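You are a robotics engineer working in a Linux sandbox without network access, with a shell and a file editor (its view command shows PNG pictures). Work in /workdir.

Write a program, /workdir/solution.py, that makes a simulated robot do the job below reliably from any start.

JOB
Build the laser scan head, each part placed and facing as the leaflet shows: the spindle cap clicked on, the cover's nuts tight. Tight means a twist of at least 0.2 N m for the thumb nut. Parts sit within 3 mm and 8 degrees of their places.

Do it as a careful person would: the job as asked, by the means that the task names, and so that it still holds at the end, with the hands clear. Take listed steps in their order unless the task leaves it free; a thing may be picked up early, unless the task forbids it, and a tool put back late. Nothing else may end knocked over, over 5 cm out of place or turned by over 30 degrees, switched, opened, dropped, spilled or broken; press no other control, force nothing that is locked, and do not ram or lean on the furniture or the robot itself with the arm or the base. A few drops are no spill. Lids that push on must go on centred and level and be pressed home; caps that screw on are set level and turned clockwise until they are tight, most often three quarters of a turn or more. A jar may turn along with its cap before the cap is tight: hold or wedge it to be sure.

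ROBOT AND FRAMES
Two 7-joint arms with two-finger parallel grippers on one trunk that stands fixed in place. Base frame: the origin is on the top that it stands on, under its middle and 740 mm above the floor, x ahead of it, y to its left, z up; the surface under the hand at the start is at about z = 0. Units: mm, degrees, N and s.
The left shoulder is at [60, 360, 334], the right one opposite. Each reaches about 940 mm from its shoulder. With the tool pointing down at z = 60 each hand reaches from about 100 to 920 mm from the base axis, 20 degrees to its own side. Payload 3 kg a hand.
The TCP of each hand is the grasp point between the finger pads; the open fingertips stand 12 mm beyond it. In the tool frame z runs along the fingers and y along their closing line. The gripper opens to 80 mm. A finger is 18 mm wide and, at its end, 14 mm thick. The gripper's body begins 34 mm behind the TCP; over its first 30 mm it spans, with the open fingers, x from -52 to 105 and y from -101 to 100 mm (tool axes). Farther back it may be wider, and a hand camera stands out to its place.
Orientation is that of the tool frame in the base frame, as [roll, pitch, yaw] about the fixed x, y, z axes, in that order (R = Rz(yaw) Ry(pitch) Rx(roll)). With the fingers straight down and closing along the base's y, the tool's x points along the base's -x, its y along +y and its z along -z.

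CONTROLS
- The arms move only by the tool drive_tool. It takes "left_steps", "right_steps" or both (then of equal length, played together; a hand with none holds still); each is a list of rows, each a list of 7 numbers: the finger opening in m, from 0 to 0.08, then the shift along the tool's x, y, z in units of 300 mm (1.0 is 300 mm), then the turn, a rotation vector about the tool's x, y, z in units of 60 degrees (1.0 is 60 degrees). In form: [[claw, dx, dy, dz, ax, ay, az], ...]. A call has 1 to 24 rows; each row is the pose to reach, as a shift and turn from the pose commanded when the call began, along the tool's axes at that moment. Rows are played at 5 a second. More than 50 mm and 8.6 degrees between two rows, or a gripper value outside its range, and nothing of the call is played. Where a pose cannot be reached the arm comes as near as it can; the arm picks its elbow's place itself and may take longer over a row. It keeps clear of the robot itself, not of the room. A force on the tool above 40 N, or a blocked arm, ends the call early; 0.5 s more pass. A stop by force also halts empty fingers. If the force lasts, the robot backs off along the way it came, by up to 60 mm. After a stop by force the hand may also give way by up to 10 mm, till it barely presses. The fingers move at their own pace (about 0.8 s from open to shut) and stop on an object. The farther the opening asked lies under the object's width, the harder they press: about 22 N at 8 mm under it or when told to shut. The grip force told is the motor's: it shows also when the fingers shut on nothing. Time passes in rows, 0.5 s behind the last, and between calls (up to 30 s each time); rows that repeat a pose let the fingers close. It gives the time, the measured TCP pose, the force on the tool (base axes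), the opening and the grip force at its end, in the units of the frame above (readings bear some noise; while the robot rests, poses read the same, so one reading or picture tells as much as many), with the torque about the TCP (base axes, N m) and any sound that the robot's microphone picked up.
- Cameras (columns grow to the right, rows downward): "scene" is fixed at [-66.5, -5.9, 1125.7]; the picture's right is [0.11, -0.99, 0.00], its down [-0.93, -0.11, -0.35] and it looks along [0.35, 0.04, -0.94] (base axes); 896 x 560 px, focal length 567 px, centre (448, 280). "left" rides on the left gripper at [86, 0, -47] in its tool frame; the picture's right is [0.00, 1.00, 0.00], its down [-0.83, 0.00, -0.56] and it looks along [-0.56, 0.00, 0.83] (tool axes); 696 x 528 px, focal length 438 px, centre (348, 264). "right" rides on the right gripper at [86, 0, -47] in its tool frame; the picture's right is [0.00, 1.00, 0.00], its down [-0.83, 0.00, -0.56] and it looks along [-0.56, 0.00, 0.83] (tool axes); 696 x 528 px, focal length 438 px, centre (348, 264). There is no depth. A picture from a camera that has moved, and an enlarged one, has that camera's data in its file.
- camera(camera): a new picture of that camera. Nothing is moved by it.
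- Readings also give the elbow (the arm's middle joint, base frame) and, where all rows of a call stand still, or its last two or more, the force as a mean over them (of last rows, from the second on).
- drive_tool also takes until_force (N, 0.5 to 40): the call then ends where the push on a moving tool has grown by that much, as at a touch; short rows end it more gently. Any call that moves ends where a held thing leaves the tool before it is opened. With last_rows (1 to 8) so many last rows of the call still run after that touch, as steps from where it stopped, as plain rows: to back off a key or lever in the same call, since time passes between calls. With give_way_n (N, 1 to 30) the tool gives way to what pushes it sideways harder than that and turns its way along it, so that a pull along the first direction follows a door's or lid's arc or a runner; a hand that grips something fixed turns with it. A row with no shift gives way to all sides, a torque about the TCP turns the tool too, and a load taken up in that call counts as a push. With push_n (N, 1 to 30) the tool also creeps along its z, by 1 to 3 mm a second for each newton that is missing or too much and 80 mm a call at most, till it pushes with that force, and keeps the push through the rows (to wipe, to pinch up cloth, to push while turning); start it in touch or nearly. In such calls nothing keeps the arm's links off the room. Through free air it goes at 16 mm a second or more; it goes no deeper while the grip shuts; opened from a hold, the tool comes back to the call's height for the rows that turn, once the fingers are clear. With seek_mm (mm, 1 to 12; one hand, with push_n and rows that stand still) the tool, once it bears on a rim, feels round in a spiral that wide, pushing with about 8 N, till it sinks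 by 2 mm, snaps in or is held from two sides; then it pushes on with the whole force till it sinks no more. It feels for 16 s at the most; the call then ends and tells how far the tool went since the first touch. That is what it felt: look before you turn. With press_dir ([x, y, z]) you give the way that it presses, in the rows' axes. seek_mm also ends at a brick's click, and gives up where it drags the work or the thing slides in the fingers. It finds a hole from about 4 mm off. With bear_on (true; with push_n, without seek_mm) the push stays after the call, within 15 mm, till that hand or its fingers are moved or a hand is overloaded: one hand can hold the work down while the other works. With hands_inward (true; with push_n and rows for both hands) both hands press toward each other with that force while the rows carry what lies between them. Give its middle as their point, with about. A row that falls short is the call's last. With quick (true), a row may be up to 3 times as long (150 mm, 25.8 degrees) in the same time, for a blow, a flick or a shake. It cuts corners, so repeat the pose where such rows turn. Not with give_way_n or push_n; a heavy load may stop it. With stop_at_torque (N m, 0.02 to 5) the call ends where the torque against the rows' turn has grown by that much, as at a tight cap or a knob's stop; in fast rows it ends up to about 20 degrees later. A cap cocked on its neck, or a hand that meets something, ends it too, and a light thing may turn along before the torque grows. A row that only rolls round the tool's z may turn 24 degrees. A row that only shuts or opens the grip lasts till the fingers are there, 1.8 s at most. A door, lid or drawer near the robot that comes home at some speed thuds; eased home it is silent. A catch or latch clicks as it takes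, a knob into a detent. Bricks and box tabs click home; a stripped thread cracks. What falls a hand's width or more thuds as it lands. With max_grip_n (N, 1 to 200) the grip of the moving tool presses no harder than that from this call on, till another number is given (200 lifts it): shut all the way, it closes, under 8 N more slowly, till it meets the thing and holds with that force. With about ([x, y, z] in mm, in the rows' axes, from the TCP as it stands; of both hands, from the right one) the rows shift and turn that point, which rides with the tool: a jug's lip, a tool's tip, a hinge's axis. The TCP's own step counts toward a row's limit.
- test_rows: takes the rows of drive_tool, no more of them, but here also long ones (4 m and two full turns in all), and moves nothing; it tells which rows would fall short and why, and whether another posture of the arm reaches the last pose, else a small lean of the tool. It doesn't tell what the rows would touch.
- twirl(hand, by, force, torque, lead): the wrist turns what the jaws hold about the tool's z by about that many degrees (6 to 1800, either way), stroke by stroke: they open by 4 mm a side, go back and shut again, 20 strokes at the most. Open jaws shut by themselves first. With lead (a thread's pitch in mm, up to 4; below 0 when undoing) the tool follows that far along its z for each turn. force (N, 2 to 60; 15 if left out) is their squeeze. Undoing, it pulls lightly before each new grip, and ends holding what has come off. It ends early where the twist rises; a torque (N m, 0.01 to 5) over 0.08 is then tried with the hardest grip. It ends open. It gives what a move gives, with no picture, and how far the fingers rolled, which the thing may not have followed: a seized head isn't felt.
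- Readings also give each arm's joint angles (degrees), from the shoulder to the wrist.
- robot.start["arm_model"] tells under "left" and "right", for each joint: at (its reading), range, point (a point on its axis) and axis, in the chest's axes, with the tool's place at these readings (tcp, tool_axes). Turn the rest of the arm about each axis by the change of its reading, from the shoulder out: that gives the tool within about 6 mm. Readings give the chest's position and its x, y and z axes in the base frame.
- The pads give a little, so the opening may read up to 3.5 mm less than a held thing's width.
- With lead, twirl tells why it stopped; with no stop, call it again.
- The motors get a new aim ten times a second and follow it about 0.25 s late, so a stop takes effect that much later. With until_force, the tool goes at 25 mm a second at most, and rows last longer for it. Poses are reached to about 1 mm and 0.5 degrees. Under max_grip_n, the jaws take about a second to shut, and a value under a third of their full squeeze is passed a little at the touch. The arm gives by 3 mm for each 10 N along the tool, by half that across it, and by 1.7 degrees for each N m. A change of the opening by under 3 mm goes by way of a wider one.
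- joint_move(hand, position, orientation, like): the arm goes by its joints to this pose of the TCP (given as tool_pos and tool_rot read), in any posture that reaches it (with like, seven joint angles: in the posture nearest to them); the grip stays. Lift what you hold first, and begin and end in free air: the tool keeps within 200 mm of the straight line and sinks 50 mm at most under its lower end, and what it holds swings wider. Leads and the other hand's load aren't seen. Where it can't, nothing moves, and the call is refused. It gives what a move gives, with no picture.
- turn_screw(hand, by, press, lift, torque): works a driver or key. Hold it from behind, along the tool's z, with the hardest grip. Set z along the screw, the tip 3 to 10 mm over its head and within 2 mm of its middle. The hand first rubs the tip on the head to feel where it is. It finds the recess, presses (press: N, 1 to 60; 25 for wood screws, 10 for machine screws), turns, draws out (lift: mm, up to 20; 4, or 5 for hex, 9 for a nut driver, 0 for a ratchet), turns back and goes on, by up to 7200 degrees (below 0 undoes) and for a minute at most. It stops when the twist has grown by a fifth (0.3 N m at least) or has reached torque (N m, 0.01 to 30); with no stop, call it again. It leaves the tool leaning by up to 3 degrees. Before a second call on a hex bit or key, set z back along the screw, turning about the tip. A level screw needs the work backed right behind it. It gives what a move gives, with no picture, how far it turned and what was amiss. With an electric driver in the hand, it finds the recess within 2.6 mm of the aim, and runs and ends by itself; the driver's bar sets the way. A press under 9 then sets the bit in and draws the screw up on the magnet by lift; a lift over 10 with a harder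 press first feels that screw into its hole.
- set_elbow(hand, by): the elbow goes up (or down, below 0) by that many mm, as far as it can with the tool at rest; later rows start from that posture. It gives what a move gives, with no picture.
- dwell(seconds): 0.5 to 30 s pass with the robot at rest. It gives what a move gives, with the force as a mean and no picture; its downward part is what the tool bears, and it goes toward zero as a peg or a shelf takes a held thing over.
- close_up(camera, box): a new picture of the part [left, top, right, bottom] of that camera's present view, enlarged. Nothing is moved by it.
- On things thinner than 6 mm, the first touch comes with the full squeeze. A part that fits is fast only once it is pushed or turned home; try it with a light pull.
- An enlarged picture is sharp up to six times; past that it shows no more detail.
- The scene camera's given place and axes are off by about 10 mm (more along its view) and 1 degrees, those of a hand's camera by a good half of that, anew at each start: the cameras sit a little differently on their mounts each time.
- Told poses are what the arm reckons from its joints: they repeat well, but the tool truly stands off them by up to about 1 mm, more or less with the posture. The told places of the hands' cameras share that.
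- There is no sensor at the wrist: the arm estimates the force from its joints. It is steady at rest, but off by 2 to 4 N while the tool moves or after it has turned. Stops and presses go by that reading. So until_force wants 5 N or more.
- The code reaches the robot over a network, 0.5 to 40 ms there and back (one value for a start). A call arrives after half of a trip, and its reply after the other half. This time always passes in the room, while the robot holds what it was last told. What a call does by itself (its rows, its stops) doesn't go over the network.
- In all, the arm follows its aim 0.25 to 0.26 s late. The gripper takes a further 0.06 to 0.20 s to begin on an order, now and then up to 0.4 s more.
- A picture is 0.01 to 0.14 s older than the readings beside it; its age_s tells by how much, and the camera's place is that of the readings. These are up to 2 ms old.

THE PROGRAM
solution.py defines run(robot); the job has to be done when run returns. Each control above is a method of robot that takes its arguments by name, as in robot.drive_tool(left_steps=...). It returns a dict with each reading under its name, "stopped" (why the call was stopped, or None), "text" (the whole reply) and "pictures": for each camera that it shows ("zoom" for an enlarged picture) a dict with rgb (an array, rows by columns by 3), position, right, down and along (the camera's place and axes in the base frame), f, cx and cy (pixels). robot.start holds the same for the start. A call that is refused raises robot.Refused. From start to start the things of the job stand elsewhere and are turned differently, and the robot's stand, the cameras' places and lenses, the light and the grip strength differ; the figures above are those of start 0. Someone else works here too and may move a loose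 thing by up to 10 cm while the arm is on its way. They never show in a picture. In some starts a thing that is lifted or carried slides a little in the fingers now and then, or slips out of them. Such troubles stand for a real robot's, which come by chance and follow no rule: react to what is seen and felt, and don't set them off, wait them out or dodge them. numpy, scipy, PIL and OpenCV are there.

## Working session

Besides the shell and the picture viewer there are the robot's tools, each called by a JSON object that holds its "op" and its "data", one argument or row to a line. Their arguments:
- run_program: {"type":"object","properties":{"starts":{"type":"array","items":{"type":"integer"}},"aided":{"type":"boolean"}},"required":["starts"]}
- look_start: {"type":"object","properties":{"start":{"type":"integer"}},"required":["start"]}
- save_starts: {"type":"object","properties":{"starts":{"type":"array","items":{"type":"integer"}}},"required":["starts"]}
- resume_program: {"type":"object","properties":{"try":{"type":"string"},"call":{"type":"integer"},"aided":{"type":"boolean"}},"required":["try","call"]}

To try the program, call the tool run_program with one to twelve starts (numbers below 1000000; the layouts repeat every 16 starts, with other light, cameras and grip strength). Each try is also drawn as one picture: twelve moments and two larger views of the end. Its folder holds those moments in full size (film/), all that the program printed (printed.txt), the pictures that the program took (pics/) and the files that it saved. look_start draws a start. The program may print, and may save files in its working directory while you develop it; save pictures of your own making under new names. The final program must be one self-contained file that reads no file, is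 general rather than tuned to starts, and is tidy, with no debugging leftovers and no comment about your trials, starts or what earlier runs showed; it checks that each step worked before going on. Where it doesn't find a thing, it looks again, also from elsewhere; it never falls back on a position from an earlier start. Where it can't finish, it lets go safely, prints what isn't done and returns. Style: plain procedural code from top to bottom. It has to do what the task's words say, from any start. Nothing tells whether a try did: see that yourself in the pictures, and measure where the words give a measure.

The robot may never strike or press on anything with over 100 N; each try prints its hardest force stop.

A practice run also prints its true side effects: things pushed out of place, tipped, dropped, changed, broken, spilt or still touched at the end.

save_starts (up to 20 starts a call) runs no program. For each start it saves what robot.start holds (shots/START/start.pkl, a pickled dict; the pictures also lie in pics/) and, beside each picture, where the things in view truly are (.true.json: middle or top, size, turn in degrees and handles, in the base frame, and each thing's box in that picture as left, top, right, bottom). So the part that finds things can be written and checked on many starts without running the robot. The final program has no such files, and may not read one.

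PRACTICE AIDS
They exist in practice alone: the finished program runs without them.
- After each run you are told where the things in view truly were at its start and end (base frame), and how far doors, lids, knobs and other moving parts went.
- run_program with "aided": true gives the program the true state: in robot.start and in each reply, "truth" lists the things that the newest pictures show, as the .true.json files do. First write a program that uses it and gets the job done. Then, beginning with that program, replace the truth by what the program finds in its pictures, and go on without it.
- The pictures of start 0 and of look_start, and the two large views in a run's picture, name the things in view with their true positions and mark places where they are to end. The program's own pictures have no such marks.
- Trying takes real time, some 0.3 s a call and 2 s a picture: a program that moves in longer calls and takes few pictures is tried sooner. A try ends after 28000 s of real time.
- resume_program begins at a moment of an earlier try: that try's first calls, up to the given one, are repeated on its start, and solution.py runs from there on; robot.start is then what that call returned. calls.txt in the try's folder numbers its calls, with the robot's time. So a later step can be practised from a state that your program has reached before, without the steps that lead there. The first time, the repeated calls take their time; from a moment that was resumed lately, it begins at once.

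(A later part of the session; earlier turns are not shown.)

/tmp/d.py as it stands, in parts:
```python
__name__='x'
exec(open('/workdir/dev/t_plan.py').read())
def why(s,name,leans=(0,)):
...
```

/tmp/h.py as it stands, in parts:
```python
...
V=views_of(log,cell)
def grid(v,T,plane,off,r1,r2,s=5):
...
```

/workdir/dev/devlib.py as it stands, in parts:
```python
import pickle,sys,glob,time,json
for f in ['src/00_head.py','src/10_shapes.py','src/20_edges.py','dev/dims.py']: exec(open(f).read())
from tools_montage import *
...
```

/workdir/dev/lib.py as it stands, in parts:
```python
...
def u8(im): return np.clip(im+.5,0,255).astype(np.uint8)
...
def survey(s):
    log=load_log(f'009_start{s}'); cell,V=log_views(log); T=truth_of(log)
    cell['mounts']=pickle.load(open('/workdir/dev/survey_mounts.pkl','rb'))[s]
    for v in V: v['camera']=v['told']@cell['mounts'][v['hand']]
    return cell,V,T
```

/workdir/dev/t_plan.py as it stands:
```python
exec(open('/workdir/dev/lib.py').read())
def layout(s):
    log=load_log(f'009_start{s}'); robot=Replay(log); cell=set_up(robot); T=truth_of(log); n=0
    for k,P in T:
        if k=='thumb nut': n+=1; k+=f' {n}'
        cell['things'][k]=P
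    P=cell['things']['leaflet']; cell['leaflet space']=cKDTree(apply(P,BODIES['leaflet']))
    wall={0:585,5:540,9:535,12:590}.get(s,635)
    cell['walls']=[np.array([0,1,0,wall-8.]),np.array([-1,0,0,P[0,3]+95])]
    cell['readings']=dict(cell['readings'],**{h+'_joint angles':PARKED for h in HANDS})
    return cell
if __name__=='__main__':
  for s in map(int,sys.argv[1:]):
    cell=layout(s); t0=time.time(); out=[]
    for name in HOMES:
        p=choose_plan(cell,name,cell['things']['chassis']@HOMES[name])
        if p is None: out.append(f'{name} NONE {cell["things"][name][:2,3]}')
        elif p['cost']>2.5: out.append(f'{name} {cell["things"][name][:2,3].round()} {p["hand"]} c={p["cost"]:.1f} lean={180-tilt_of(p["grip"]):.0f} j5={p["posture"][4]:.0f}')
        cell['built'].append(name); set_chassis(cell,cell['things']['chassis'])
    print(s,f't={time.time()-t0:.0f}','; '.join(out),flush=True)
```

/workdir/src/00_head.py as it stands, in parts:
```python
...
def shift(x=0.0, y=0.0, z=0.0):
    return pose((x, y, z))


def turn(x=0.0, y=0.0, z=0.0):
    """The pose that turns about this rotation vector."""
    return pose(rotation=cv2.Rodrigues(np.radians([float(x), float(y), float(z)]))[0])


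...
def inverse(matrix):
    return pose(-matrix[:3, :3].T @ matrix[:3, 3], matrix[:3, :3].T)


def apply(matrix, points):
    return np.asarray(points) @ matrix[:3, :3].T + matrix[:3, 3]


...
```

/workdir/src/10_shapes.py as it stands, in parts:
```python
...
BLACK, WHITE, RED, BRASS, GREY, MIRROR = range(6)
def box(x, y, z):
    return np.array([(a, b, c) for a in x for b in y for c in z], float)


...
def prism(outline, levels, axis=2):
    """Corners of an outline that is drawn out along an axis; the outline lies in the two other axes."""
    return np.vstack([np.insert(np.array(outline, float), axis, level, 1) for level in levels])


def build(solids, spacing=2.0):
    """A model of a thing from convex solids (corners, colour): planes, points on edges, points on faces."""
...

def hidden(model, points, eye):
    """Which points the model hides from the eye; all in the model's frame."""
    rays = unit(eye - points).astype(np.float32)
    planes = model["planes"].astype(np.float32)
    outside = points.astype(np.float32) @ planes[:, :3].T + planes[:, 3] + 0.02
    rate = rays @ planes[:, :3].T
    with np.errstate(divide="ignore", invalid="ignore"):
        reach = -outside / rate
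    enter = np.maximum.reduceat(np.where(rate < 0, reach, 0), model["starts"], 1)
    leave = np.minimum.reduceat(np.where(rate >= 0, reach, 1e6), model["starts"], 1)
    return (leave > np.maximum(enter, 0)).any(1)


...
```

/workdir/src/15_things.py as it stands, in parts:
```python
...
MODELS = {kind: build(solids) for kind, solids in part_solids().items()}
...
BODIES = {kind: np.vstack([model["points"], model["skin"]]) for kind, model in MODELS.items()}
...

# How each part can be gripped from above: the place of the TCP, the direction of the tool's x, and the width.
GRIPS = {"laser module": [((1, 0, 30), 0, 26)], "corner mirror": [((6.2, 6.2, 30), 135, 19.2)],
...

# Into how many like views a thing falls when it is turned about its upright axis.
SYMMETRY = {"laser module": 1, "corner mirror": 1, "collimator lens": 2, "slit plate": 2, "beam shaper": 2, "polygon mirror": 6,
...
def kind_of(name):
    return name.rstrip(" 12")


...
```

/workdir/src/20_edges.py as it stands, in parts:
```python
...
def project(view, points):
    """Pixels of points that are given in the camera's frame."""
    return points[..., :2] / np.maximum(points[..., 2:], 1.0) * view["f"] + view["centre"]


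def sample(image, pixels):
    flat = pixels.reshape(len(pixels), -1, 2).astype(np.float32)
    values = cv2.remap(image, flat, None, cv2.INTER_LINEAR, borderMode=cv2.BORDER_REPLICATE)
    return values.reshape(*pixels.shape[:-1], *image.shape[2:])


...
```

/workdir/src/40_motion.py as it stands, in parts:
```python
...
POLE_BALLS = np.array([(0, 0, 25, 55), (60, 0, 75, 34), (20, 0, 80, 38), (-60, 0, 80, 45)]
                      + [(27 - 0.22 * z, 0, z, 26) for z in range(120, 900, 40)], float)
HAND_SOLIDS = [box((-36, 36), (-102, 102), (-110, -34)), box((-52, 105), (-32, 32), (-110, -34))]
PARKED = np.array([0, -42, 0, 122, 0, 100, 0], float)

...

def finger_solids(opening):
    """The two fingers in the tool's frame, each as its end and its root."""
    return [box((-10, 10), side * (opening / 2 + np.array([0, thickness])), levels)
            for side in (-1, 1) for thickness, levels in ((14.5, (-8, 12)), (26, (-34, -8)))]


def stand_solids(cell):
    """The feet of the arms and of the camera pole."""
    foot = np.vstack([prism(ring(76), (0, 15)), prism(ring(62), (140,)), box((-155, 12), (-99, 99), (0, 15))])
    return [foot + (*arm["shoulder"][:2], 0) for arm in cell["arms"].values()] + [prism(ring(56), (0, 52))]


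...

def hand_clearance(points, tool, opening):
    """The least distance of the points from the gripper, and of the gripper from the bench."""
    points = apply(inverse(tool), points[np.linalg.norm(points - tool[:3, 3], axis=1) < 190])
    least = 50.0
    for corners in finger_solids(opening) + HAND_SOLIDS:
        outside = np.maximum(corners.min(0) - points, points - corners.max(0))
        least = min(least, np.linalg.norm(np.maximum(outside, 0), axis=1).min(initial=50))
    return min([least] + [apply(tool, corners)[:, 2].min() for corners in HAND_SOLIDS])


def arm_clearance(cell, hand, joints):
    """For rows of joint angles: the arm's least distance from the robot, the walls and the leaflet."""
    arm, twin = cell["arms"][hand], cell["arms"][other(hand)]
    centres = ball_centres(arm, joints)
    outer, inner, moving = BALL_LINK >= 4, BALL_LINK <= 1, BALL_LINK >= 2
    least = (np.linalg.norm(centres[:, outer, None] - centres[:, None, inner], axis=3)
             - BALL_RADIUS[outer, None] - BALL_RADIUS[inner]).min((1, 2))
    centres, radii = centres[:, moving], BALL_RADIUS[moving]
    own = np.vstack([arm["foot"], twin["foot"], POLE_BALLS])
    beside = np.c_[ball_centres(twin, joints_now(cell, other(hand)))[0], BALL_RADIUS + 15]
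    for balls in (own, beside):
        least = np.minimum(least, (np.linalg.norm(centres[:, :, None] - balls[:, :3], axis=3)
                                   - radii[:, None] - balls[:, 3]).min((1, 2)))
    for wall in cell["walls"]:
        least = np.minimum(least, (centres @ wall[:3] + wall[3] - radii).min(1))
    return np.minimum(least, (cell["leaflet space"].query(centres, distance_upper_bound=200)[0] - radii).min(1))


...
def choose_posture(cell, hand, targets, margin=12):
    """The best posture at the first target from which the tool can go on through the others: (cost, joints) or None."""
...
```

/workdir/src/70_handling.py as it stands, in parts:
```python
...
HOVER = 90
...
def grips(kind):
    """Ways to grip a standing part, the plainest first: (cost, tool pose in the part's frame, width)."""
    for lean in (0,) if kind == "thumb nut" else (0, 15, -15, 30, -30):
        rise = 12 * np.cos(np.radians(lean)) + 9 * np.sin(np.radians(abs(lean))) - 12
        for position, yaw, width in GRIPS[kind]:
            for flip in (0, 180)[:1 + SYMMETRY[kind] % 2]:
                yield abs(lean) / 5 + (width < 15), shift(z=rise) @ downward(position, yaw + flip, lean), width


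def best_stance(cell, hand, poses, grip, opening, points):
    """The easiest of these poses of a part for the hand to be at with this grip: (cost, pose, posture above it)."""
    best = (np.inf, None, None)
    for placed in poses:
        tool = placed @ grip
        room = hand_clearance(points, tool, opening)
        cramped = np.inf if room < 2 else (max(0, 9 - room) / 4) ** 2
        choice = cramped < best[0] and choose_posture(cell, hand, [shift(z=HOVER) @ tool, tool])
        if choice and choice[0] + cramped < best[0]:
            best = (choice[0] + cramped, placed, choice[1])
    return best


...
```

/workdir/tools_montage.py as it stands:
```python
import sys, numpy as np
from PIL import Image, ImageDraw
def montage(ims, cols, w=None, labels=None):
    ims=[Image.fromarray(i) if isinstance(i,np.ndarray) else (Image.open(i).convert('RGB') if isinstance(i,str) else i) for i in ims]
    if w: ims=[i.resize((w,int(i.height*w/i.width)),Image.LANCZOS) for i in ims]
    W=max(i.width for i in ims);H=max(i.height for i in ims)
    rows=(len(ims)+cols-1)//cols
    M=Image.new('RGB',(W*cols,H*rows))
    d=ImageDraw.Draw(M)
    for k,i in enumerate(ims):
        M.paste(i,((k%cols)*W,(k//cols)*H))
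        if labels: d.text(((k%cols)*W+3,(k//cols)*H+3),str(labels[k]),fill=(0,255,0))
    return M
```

View /workdir/view/h1.png

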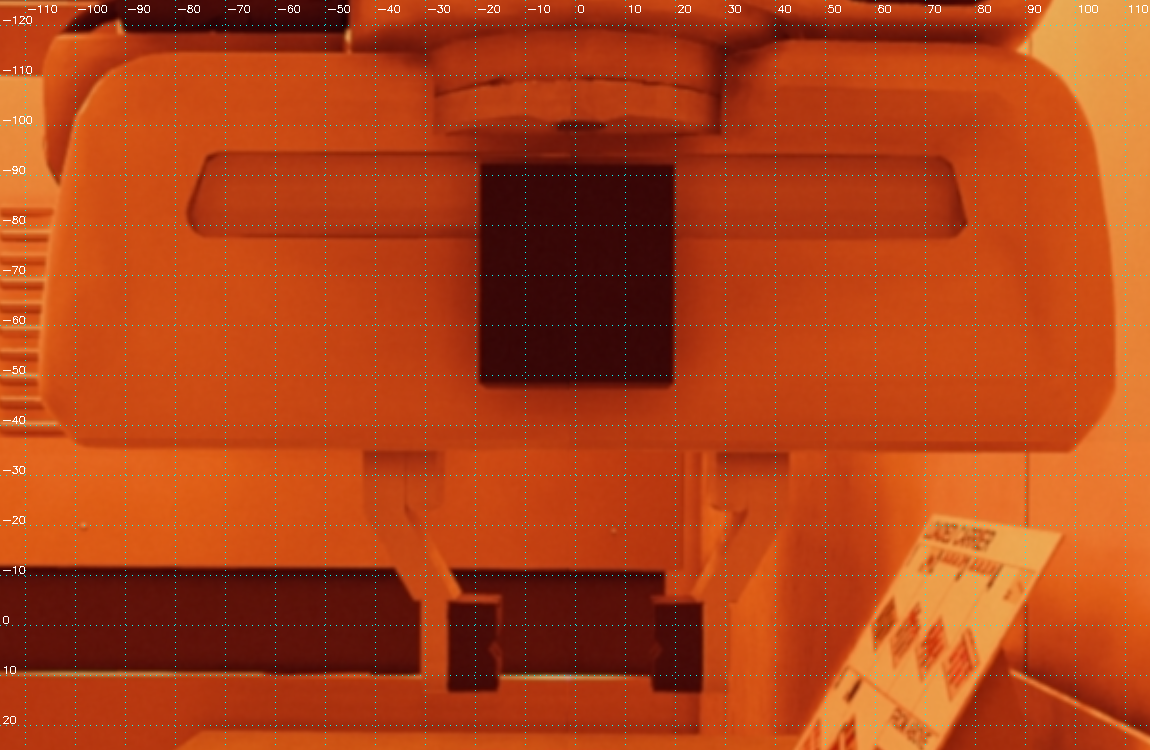

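View /workdir/view/h2.png

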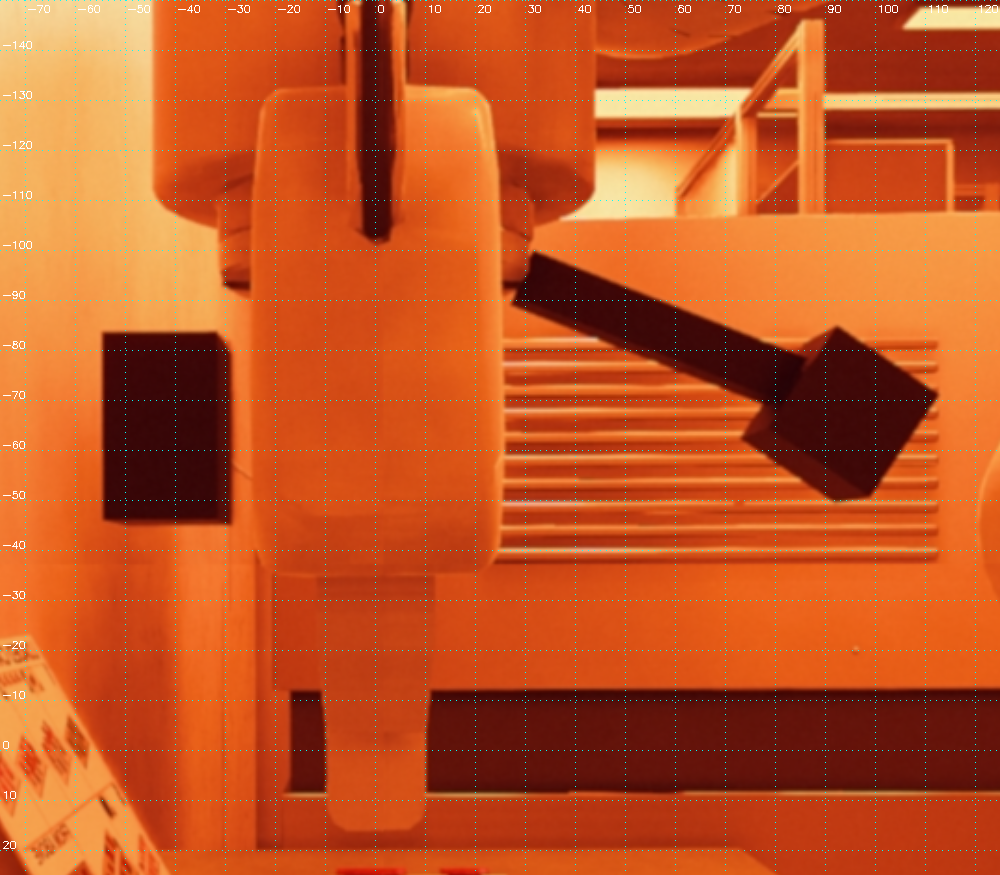

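```bash
cd /workdir && cat > /tmp/h2.py <<'E'
exec(open('/tmp/h.py').read().split('from PIL')[0])
from PIL import Image
ims=[]
for v in V[3:5]:
    im=u8(v['image']*1.0)
    for b in POLE_BALLS:
        p=apply(inverse(v['camera']),b[:3]); c=project(v,p)
        if p[2]>30: cv2.circle(im,tuple(c.astype(int)),int(b[3]*v['f']/p[2]),(0,255,255),1)
    ims.append(cv2.resize(im,None,fx=.6,fy=.6,interpolation=cv2.INTER_AREA))
Image.fromarray(np.hstack(ims)).save('view/h3.png')
E
python /tmp/h2.py; python - <<'E'
import json
t=json.load(open('/workdir/shots/7/pics/000_scene.true.json')) if __import__('os').path.exists('/workdir/shots/7/pics/000_scene.true.json') else None
import glob
f=glob.glob('/workdir/shots/7/**/*scene*.true.json',recursive=True); print(f)
for x in json.load(open(f[0])) if isinstance(json.load(open(f[0])),list) else json.load(open(f[0]))['things']: print(x)
E
```

```text
['/workdir/shots/7/pics/000_scene.true.json']
{'name': 'scan head chassis', 'centre': [240.0, -13.0, 36.0], 'size': [280.0, 170.0, 72.0], 'yaw': 8.0, 'tilt': 0, 'foot_top_z': [0.0, 72.0], 'box': [481, 286, 743, 412]}
{'name': 'laser module', 'centre': [381.0, 242.0, 21.0], 'size': [50.0, 26.0, 41.0], 'yaw': 118.0, 'tilt': 0, 'foot_top_z': [0.0, 41.0], 'box': [402, 409, 434, 470]}
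{'name': 'collimator lens', 'centre': [439.0, 260.0, 21.0], 'size': [14.0, 32.0, 41.0], 'yaw': -36.0, 'tilt': 0, 'foot_top_z': [0.0, 41.0], 'box': [336, 418, 374, 468]}
{'name': 'slit plate', 'centre': [280.0, 256.0, 21.0], 'size': [14.0, 32.0, 42.0], 'yaw': -13.0, 'tilt': 0, 'foot_top_z': [0.0, 42.0], 'box': [502, 441, 535, 504]}
{'name': 'beam shaper', 'centre': [461.0, -38.0, 18.0], 'size': [14.0, 32.0, 36.0], 'yaw': -56.0, 'tilt': 0, 'foot_top_z': [0.0, 36.0], 'box': [429, 302, 455, 333]}
{'name': 'corner mirror', 'centre': [183.0, 254.0, 20.0], 'size': [26.0, 26.0, 40.0], 'yaw': 59.0, 'tilt': 0, 'foot_top_z': [0.0, 40.0], 'box': [609, 475, 658, 530]}
{'name': 'scan lens', 'centre': [426.0, 35.0, 18.0], 'size': [16.0, 56.0, 35.0], 'yaw': -14.0, 'tilt': 0, 'foot_top_z': [0.0, 35.0], 'box': [430, 324, 466, 368]}
{'name': 'sloped mirror', 'centre': [453.0, 118.0, 18.0], 'size': [22.0, 50.0, 36.0], 'yaw': -172.0, 'tilt': 0, 'foot_top_z': [0.0, 36.0], 'box': [385, 347, 416, 398]}
{'name': 'beam sensor', 'centre': [391.0, 140.0, 16.0], 'size': [24.0, 22.0, 32.0], 'yaw': 62.0, 'tilt': 0, 'foot_top_z': [0.0, 32.0], 'box': [434, 372, 461, 410]}
{'name': 'polygon mirror', 'centre': [491.0, -113.0, 7.0], 'size': [47.0, 54.0, 14.0], 'yaw': -161.0, 'tilt': 0, 'foot_top_z': [0.0, 14.0], 'box': [424, 290, 457, 311]}
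{'name': 'clear cover', 'centre': [291.0, -389.0, 12.0], 'size': [280.0, 170.0, 24.0], 'yaw': -51.0, 'tilt': 0, 'foot_top_z': [0.0, 24.0], 'box': [528, 232, 701, 294]}
{'name': 'spindle cap', 'centre': [286.0, 142.0, 8.0], 'size': [20.0, 20.0, 15.0], 'yaw': -164.0, 'tilt': 0, 'foot_top_z': [0.0, 15.0], 'box': [531, 407, 551, 429]}
{'name': 'thumb nut', 'centre': [493.0, -375.0, 9.0], 'size': [27.0, 27.0, 18.0], 'yaw': -116.0, 'tilt': 0, 'foot_top_z': [0.0, 18.0], 'box': [483, 239, 499, 253]}
{'name': 'thumb nut', 'centre': [269.0, -189.0, 9.0], 'size': [27.0, 27.0, 18.0], 'yaw': -125.0, 'tilt': 0, 'foot_top_z': [0.0, 18.0], 'box': [594, 292, 613, 309]}
{'name': 'leaflet', 'centre': [671.0, -14.0, 133.0], 'size': [420.0, 193.0, 265.0], 'yaw': -90.0, 'tilt': 0, 'foot_top_z': [0.0, 265.0], 'box': [120, 104, 416, 401]}
```

View /workdir/view/h3.png

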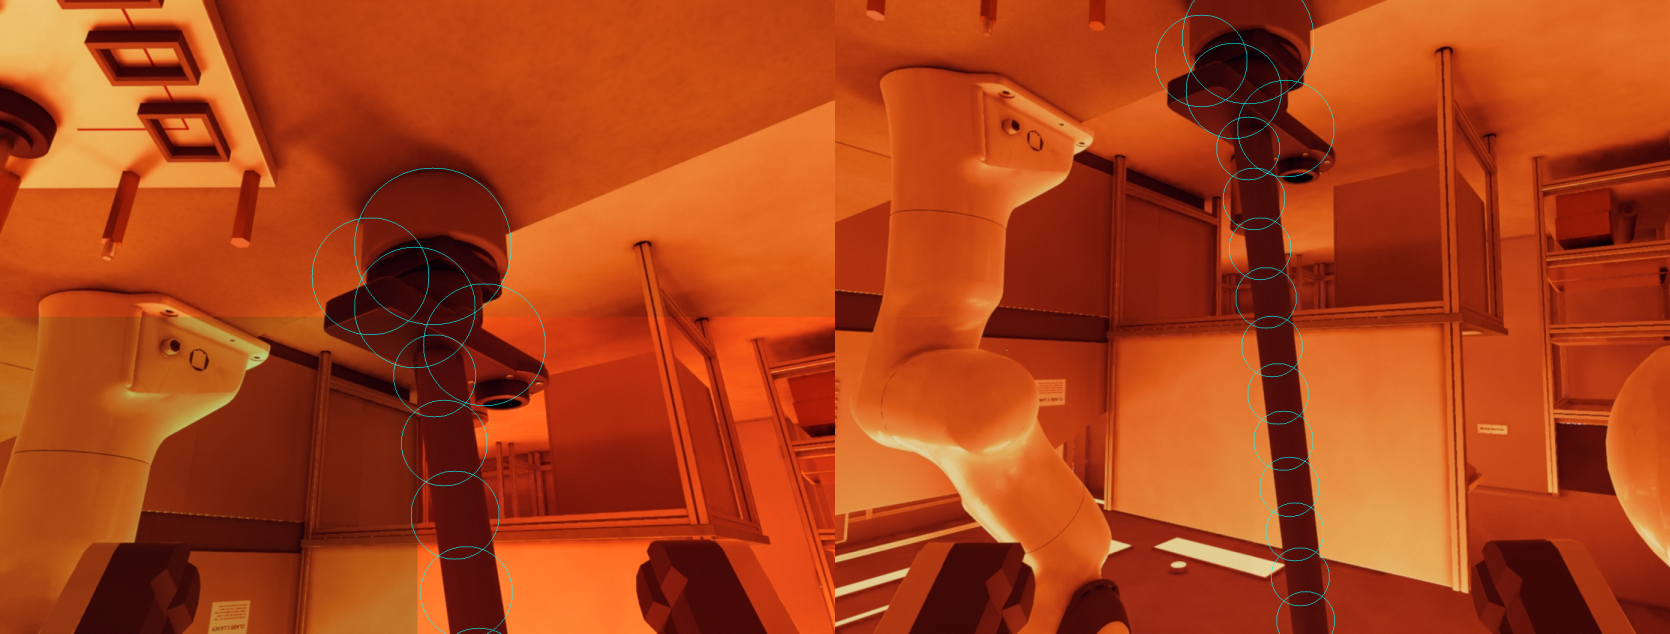

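```bash
cd /workdir && python - <<'E'
import re
p='src/40_motion.py'; s=open(p).read()
s=s.replace('''HAND_SOLIDS = [box((-36, 36), (-102, 102), (-110, -34)), box((-52, 105), (-32, 32), (-110, -34))]
''','''FINGER = prism([(0, 12), (14.5, 12), (26.5, -22), (26.5, -35), (0, -35)], (-9.5, 9.5), 0)
HAND_SOLIDS = [prism([(a * x, b * y) for x, y in ((32, 35), (20, 103)) for a in (-1, 1) for b in (-1, 1)], (-100, -34)),
               box((-53, -28), (-18, 18), (-83, -44)), prism([(25, -100), (86, -83), (106, -69), (93, -48), (25, -85)], (-22, 22), 1)]
FINGER_MODEL, HAND_MODEL = build([(FINGER, GREY)], 8), build([(corners, GREY) for corners in HAND_SOLIDS], 8)
''')
a=s.index('def finger_solids'); b=s.index('def stand_solids')
s=s[:a]+'''def finger_solids(opening):
    return [(FINGER + (0, opening / 2, 0)) * (1, side, 1) for side in (-1, 1)]


'''+s[b:]
a=s.index('def hand_clearance'); b=s.index('def arm_clearance')
s=s[:a]+'''def hand_clearance(points, tool, opening):
    """The least distance of the points from the gripper, and of the gripper's body from the bench."""
    points = apply(inverse(tool), points[np.linalg.norm(points - apply(tool, (0, 0, -40)), axis=1) < 140])
    folded = np.c_[points[:, 0], np.abs(points[:, 1]) - opening / 2, points[:, 2]]
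    return min(distances(HAND_MODEL, points).min(initial=30), distances(FINGER_MODEL, folded).min(initial=30),
               apply(tool, HAND_MODEL["corners"])[:, 2].min())


'''+s[b:]
open(p,'w').write(s)
p='src/10_shapes.py'; s=open(p).read()
s=s.replace('''def hidden(model''','''def distances(model, points):
    """About how far points, given in the model's frame, lie outside it."""
    return np.maximum.reduceat(points @ model["planes"][:, :3].T + model["planes"][:, 3], model["starts"], 1).min(1)


def hidden(model''')
open(p,'w').write(s)
p='src/15_things.py'; s=open(p).read()
a=s.index('# How each part can be gripped'); b=s.index('# Into how many')
s=s[:a]+'''# How each part can be gripped from above, the best way first: the place of the TCP, the direction of the tool's x, the width.
GRIPS = {"laser module": [((1, 0, 30), 0, 26), ((4.8, 0, 30), 90, 49.6)],
         "corner mirror": [((7.5, 0, 30), 0, 26), ((0, 7.5, 30), 90, 26), ((6.2, 6.2, 30), 135, 19.2)],
         "collimator lens": [((0, 0, 28), 0, 32), ((0, 0, 29), 90, 14)], "slit plate": [((0, 0, 30), 0, 32), ((0, 0, 30), 90, 14)],
         "beam shaper": [((0, 0, 29), 0, 32), ((0, 0, 29), 90, 14)], "polygon mirror": [((0, 0, 14.5), 90, 46.8)],
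         "spindle cap": [((0, 0, 15), 0, 20)], "beam sensor": [((0, 0, 29), 0, 22), ((2.8, 0, 29), 90, 23.6)],
         "sloped mirror": [((-3, 0, 28), 0, 50)], "scan lens": [((0, 0, 29), 0, 56), ((0, 0, 29), 90, 16)],
         "clear cover": [((0, 0, 19), 0, 14.6)], "thumb nut": [((0, 0, 17), 0, 26.6)]}

'''+s[b:]
open(p,'w').write(s)
p='src/70_handling.py'; s=open(p).read()
s=s.replace('''        for position, yaw, width in GRIPS[kind]:''','''        for rank, (position, yaw, width) in enumerate(GRIPS[kind]):''').replace('abs(lean) / 5 + (width < 15)','abs(lean) / 5 + 2 * rank')
s=s.replace('choose_posture(cell, hand, [shift(z=HOVER) @ tool, tool])','choose_posture(cell, hand, [shift(z=HOVER) @ tool, tool], 4)')
open(p,'w').write(s)
E
python dev/t_plan.py 0 1 2 3 4 5 > /tmp/a.txt & python dev/t_plan.py 7 9 11 12 13 14 > /tmp/b.txt; wait; cat /tmp/a.txt /tmp/b.txt
```

```text
0 t=23 corner mirror [177. 185.] right c=13.3 lean=15 j5=-12; collimator lens [252. 109.] left c=3.3 lean=0 j5=8; slit plate [145. 120.] right c=7.5 lean=15 j5=26; beam shaper [237. 336.] right c=9.6 lean=15 j5=-37; polygon mirror [507. 273.] left c=3.9 lean=0 j5=0; spindle cap [294. 383.] right c=6.2 lean=0 j5=-47; sloped mirror [374. 456.] left c=2.8 lean=0 j5=-0; thumb nut 1 NONE [ 500. -366.]
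1 t=13 laser module [379. 428.] left c=5.0 lean=0 j5=-0; corner mirror NONE [478. 217.]; slit plate [481. 152.] right c=12.3 lean=15 j5=-8; spindle cap [106.  94.] right c=7.0 lean=15 j5=18; beam sensor NONE [136.53 254.25]; sloped mirror NONE [100.  25.]; thumb nut 1 [ 566. -271.] right c=3.4 lean=0 j5=-0
2 t=12 laser module [339. 443.] right c=7.2 lean=30 j5=14; collimator lens [471.   5.] left c=3.1 lean=0 j5=-0; beam shaper [119.  93.] left c=21.2 lean=30 j5=-144; spindle cap [186. 188.] right c=3.2 lean=0 j5=-1; beam sensor [ 69. 139.] left c=16.8 lean=15 j5=154; sloped mirror [247. 127.] right c=3.4 lean=0 j5=0; thumb nut 1 NONE [ 591. -367.]; thumb nut 2 NONE [ 538. -358.]
3 t=14 corner mirror [188.  77.] right c=7.8 lean=0 j5=-25; slit plate NONE [132. 221.]; beam shaper NONE [150.  -8.]; spindle cap [129.  85.] right c=6.7 lean=15 j5=15; beam sensor [303. 151.] right c=3.1 lean=0 j5=0; clear cover [ 339. -427.] left c=3.8 lean=15 j5=4; thumb nut 1 [171. -84.] left c=2.6 lean=0 j5=-0; thumb nut 2 [ 212. -263.] left c=6.5 lean=0 j5=-0
4 t=10 slit plate NONE [504. 174.]; beam shaper [502. -34.] right c=3.2 lean=0 j5=-0; spindle cap [539. 341.] left c=2.8 lean=0 j5=-0; beam sensor [189. 171.] right c=3.8 lean=0 j5=-0; sloped mirror [227. 331.] right c=8.5 lean=15 j5=-55; clear cover [ 340. -485.] right c=4.2 lean=15 j5=-11
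5 t=12 corner mirror [175. 508.] left c=15.7 lean=30 j5=-58; slit plate [261. 349.] right c=5.2 lean=15 j5=-27; beam shaper [356. 391.] right c=4.6 lean=15 j5=-3; spindle cap [212. 230.] right c=3.3 lean=0 j5=-22; sloped mirror [265. 227.] right c=7.0 lean=15 j5=16; clear cover [ 243. -339.] left c=4.7 lean=0 j5=-0; thumb nut 2 NONE [509. -29.]
7 t=9 laser module [383. 238.] left c=4.1 lean=0 j5=-0; corner mirror NONE [183. 254.]; beam shaper [461. -38.] left c=3.9 lean=15 j5=-2; spindle cap [286. 142.] right c=2.8 lean=0 j5=0; beam sensor [390. 138.] left c=3.7 lean=0 j5=-0; thumb nut 2 [ 269. -189.] left c=5.8 lean=0 j5=-0
9 t=14 collimator lens [508. -67.] right c=7.9 lean=15 j5=-20; beam shaper NONE [505. 141.]; polygon mirror [417. 376.] right c=3.7 lean=15 j5=-5; spindle cap [173. 327.] right c=11.6 lean=30 j5=-40; sloped mirror [199. 539.] left c=8.8 lean=30 j5=-8; scan lens [521. 354.] left c=5.8 lean=15 j5=-24; thumb nut 1 [ 519. -305.] right c=5.0 lean=0 j5=0
11 t=19 corner mirror [310. 404.] right c=2.7 lean=0 j5=-46; collimator lens [97. 72.] right c=7.3 lean=15 j5=-1; beam shaper [175. 222.] right c=4.1 lean=15 j5=6; spindle cap [241. 430.] right c=11.0 lean=30 j5=-33; beam sensor [325. 191.] right c=2.5 lean=0 j5=-0; clear cover [ 230. -416.] left c=5.6 lean=0 j5=0; thumb nut 1 [ 584. -429.] right c=3.0 lean=0 j5=-0
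12 t=12 laser module [381. 142.] right c=2.5 lean=0 j5=-0; beam shaper NONE [222. 399.]; polygon mirror [328. 311.] right c=3.8 lean=15 j5=7; spindle cap [459.  85.] left c=12.0 lean=15 j5=-2; beam sensor [115.  85.] right c=10.3 lean=15 j5=-22; scan lens [266. 156.] right c=3.0 lean=0 j5=-0; thumb nut 1 [ 468. -382.] right c=6.5 lean=0 j5=-0; thumb nut 2 NONE [ 92. -49.]
13 t=23 slit plate [283. 307.] right c=5.3 lean=15 j5=-27; beam shaper [217. 341.] right c=7.1 lean=15 j5=-60; polygon mirror [169. 119.] right c=6.0 lean=15 j5=12; spindle cap [311. 368.] right c=7.0 lean=15 j5=9; beam sensor [245. 224.] left c=14.5 lean=30 j5=39; clear cover [ 241. -461.] left c=5.7 lean=15 j5=1; thumb nut 2 [ 482. -169.] left c=8.7 lean=0 j5=-0
14 t=11 corner mirror [374. 336.] left c=4.5 lean=15 j5=20; beam shaper [204. 311.] right c=5.6 lean=15 j5=-40; spindle cap [119. 189.] right c=9.3 lean=15 j5=21; beam sensor [336. 395.] left c=7.1 lean=15 j5=27; scan lens [433. -48.] left c=2.5 lean=0 j5=0; clear cover [ 291. -424.] left c=3.6 lean=15 j5=-1
```

```bash
cd /workdir && cat > dev/topmap.py <<'E'
exec(open('/workdir/dev/t_plan.py').read().split("if __name__")[0])
def topmap(cell,title='',s=0.55):
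    W,H=int(1300*s),int(860*s); im=np.full((H,W,3),255,np.uint8)
    def px(p): return np.c_[(650-p[:,1])*s,(790-p[:,0])*s]
    def poly(c,col): cv2.polylines(im,[cv2.convexHull((px(c)*16).astype(np.int32))],True,col,1,cv2.LINE_AA,4)
    for c in stand_solids(cell): poly(c,(120,120,120))
    poly(box((-105,91),(-28,28),(0,)),(120,120,120))
    for n,P in cell['things'].items():
        k=kind_of(n)
        for c in MODELS[k]['solids']: poly(apply(P,c),(0,0,0))
        if k=='clear cover': poly(apply(P,BODIES[k]),(0,0,255))
        q=px(P[None,:3,3])[0].astype(int); cv2.putText(im,''.join(w[:3] for w in n.split()),(q[0]+8,q[1]-8),0,.33,(200,0,0),1,cv2.LINE_AA)
    y=int((650+cell['walls'][0][3])*s); im[:,y]=0
    cv2.putText(im,title,(5,20),0,.7,(0,0,0),2)
    return im
if __name__=='__main__':
    from PIL import Image
    ims=[topmap(layout(s),str(s)) for s in map(int,sys.argv[1:])]
    Image.fromarray(np.vstack([np.hstack(ims[k:k+2]) for k in range(0,len(ims),2)])).save('/workdir/view/top.png')
E
python dev/topmap.py 0 1 2 3 9 12; cat /tmp/d.py
```

```text
__name__='x'
exec(open('/workdir/dev/t_plan.py').read())
def why(s,name,leans=(0,)):
    cell=layout(s)
    for n in HOMES:
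        if n==name: break
        cell['built'].append(n)
    set_chassis(cell,cell['things']['chassis']); pts=obstacle_points(cell,name); kind=kind_of(name)
    print('==',s,name,cell['things'][name][:2,3],'chassis',cell['things']['chassis'][:2,3],round(yaw_of(cell['things']['chassis'])))
    for c,grip,w in grips(kind):
        if round(180-tilt_of(grip)) not in leans: continue
        for tag,P,o in(('pick',cell['things'][name],12),('place',cell['things']['chassis']@HOMES[name],8)):
            for like in like_poses(kind,P)[::max(1,SYMMETRY[kind]//4)]:
                T=like@grip; line=f'{tag} yaw {yaw_of(T):.0f} w{w} room {hand_clearance(pts,T,w+o):.1f}'
                for h in HANDS:
                    arm=cell['arms'][h]; J=postures(arm,shift(z=HOVER)@T); J2=postures(arm,T)
                    ch=choose_posture(cell,h,[shift(z=HOVER)@T,T])
                    line+=f' | {h} n={len(J)},{len(J2)} clear={arm_clearance(cell,h,J2).max() if len(J2) else -99:.0f} cost={ch[0] if ch else -1:.1f}'
                print(line)
why(7,'corner mirror'); why(13,'thumb nut 2'); why(12,'scan lens'); why(9,'beam shaper'); why(3,'beam sensor')
```

View /workdir/view/top.png

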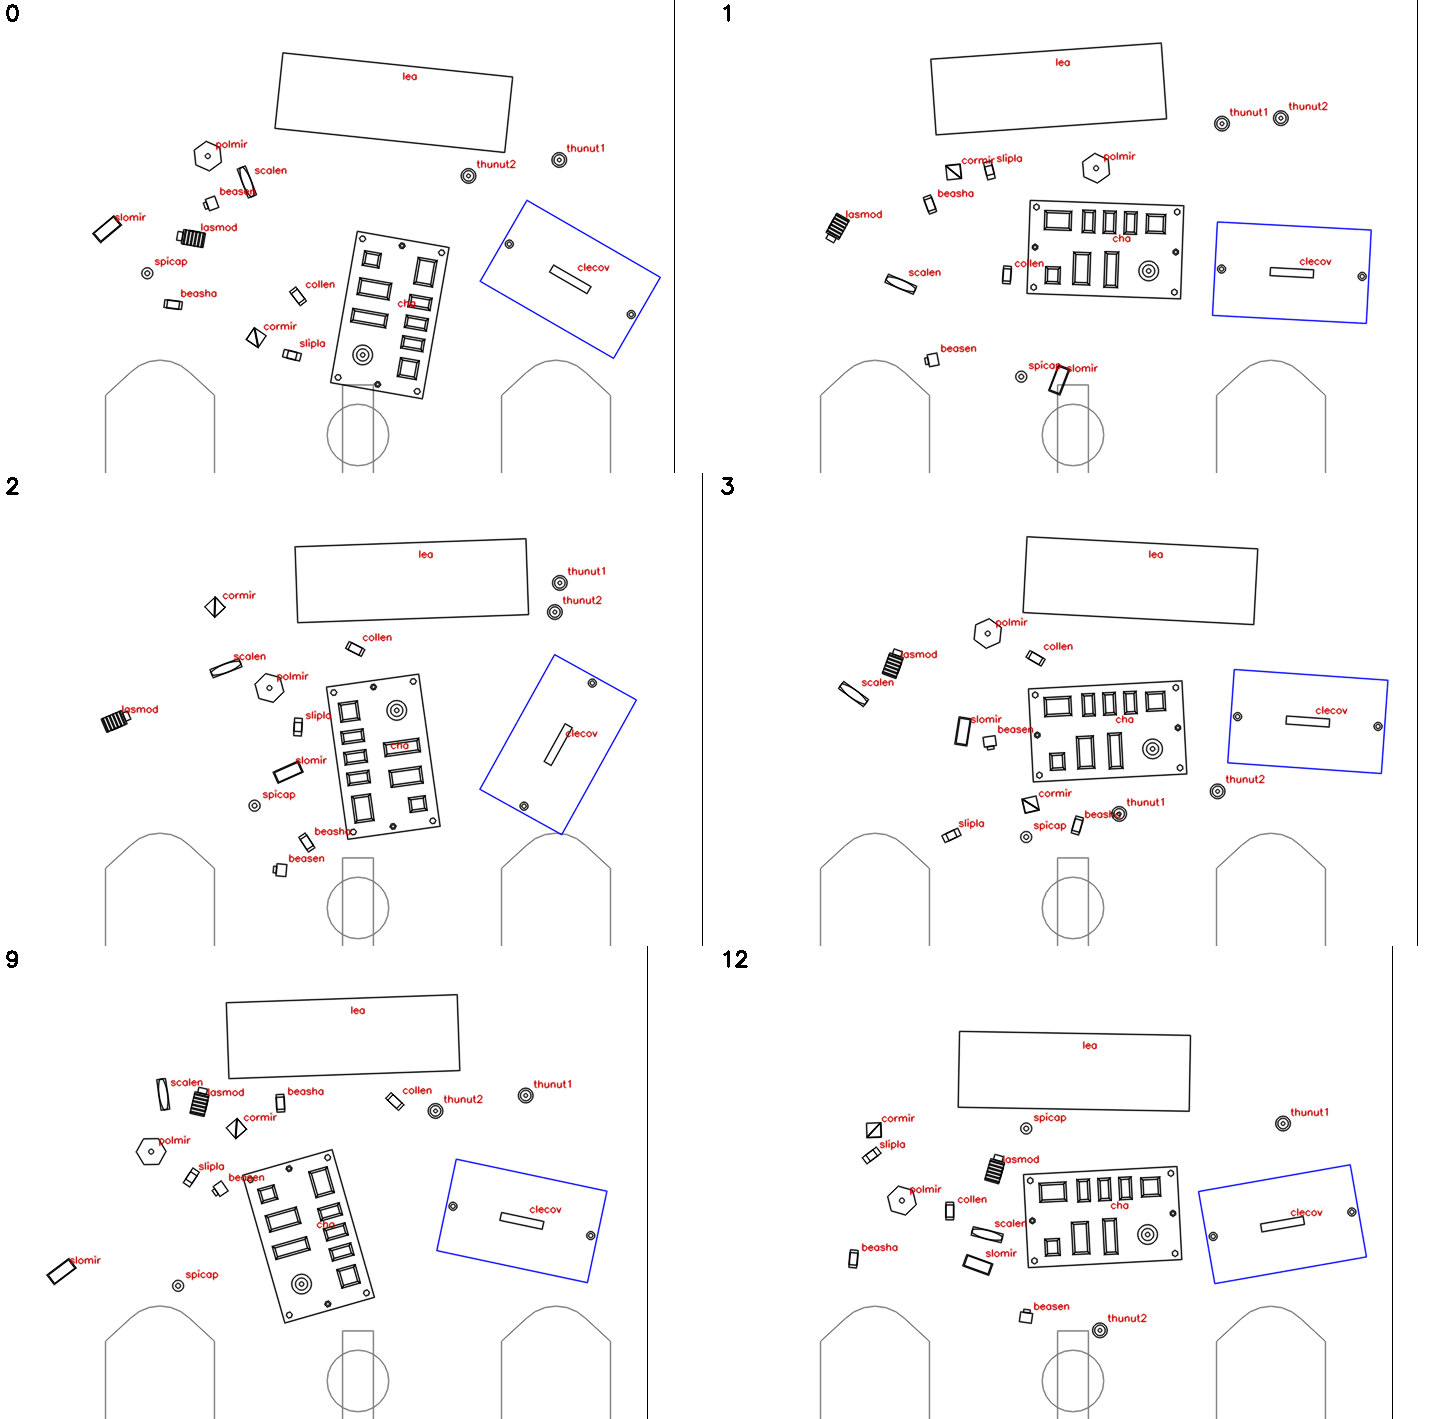

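```bash
cd /workdir && cat > /tmp/p.py <<'E'
exec(open('/workdir/dev/lib.py').read())
from PIL import Image
ims=[]
for s in (0,1,12,2):
    cell,V,T=survey(s)
    for v in V:
        p=apply(inverse(v['camera']),(60,0,50)); c=project(v,p)
        if p[2]>0 and 100<c[0]<1300 and 0<c[1]<1000 and v['image'].shape[1]>1000:
            im=u8(v['image'])
            for cs in [box((0,91),(-28,28),(59,90))]:
                q=project(v,apply(inverse(v['camera']),cs))
                for k in q: cv2.circle(im,tuple(k.astype(int)),2,(0,255,255),-1)
            x,y=np.clip(c.astype(int),(240,200),(1392-240,1056-200))
            im=np.ascontiguousarray(im[y-200:y+200,x-240:x+240]); cv2.putText(im,f'{s} {v["hand"]} {v["camera"][:3,3].round()}',(5,20),0,.6,(255,255,255),2); ims.append(im)
print(len(ims))
while len(ims)%3: ims.append(ims[0]*0)
Image.fromarray(np.vstack([np.hstack(ims[k:k+3]) for k in range(0,len(ims),3)])).save('view/p.png')
E
python /tmp/p.py
```

```text
8
```

View /workdir/view/p.png

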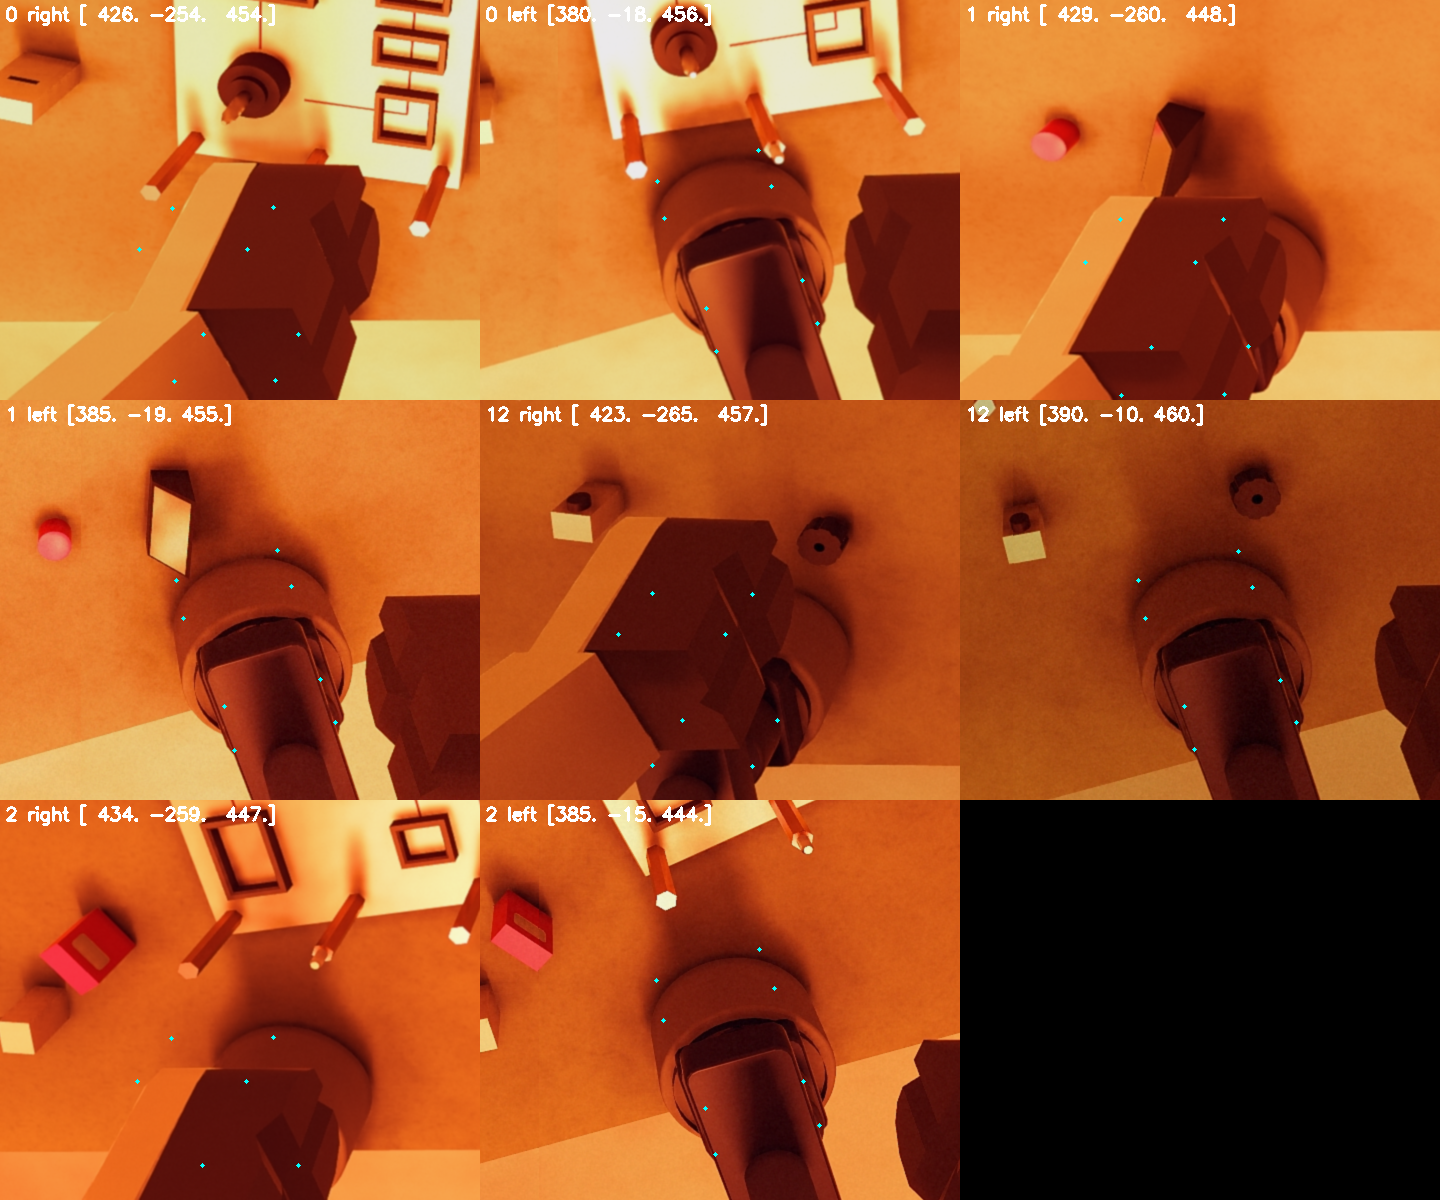

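```bash
cd /workdir && cat > /tmp/p2.py <<'E'
exec(open('/tmp/h.py').read().split('from PIL')[0])
from PIL import Image
print(V[3]['camera'][:3,3],V[4]['camera'][:3,3])
F=turn(x=180)  # y->-y, z->-z
ims=[grid(V[3],F,1,25,(-120,110),(-170,10),3),grid(V[4],F,1,25,(-120,110),(-170,10),3)]
c2,V2,T=survey(2)
v=[v for v in V2 if v['hand']=='left' and abs(v['camera'][1,3])<30 and v['camera'][0,3]>350][0]
def topg(v,z,s=3):
    a=np.arange(-120,110,1/s); b=np.arange(-90,90,1/s); A,B=np.meshgrid(a,b); P=np.dstack([A,B,A*0+z])
    im=np.ascontiguousarray(u8(sample(v['image'],project(v,apply(inverse(v['camera']),P.reshape(-1,3)).reshape(P.shape)))))
    for x in range(-200,200,10):
        if -120<=x<110: c=int((x+120)*s); im[::6,c]=(0,255,255); cv2.putText(im,str(x),(c+2,12),0,.35,(255,255,255))
        if -90<=x<90: c=int((x+90)*s); im[c,::6]=(0,255,255); cv2.putText(im,str(x),(2,c-2),0,.35,(255,255,255))
    return im
ims+=[topg(v,105),topg(V[3],105)]
Image.fromarray(u8(np.vstack([np.hstack(ims[:2]),np.hstack(ims[2:])])*1.0)).save('view/p.png')
E
python /tmp/p2.py
```

```text
[ 247.49 -189.24  225.21] [ 339.72 -236.66  296.23]
```

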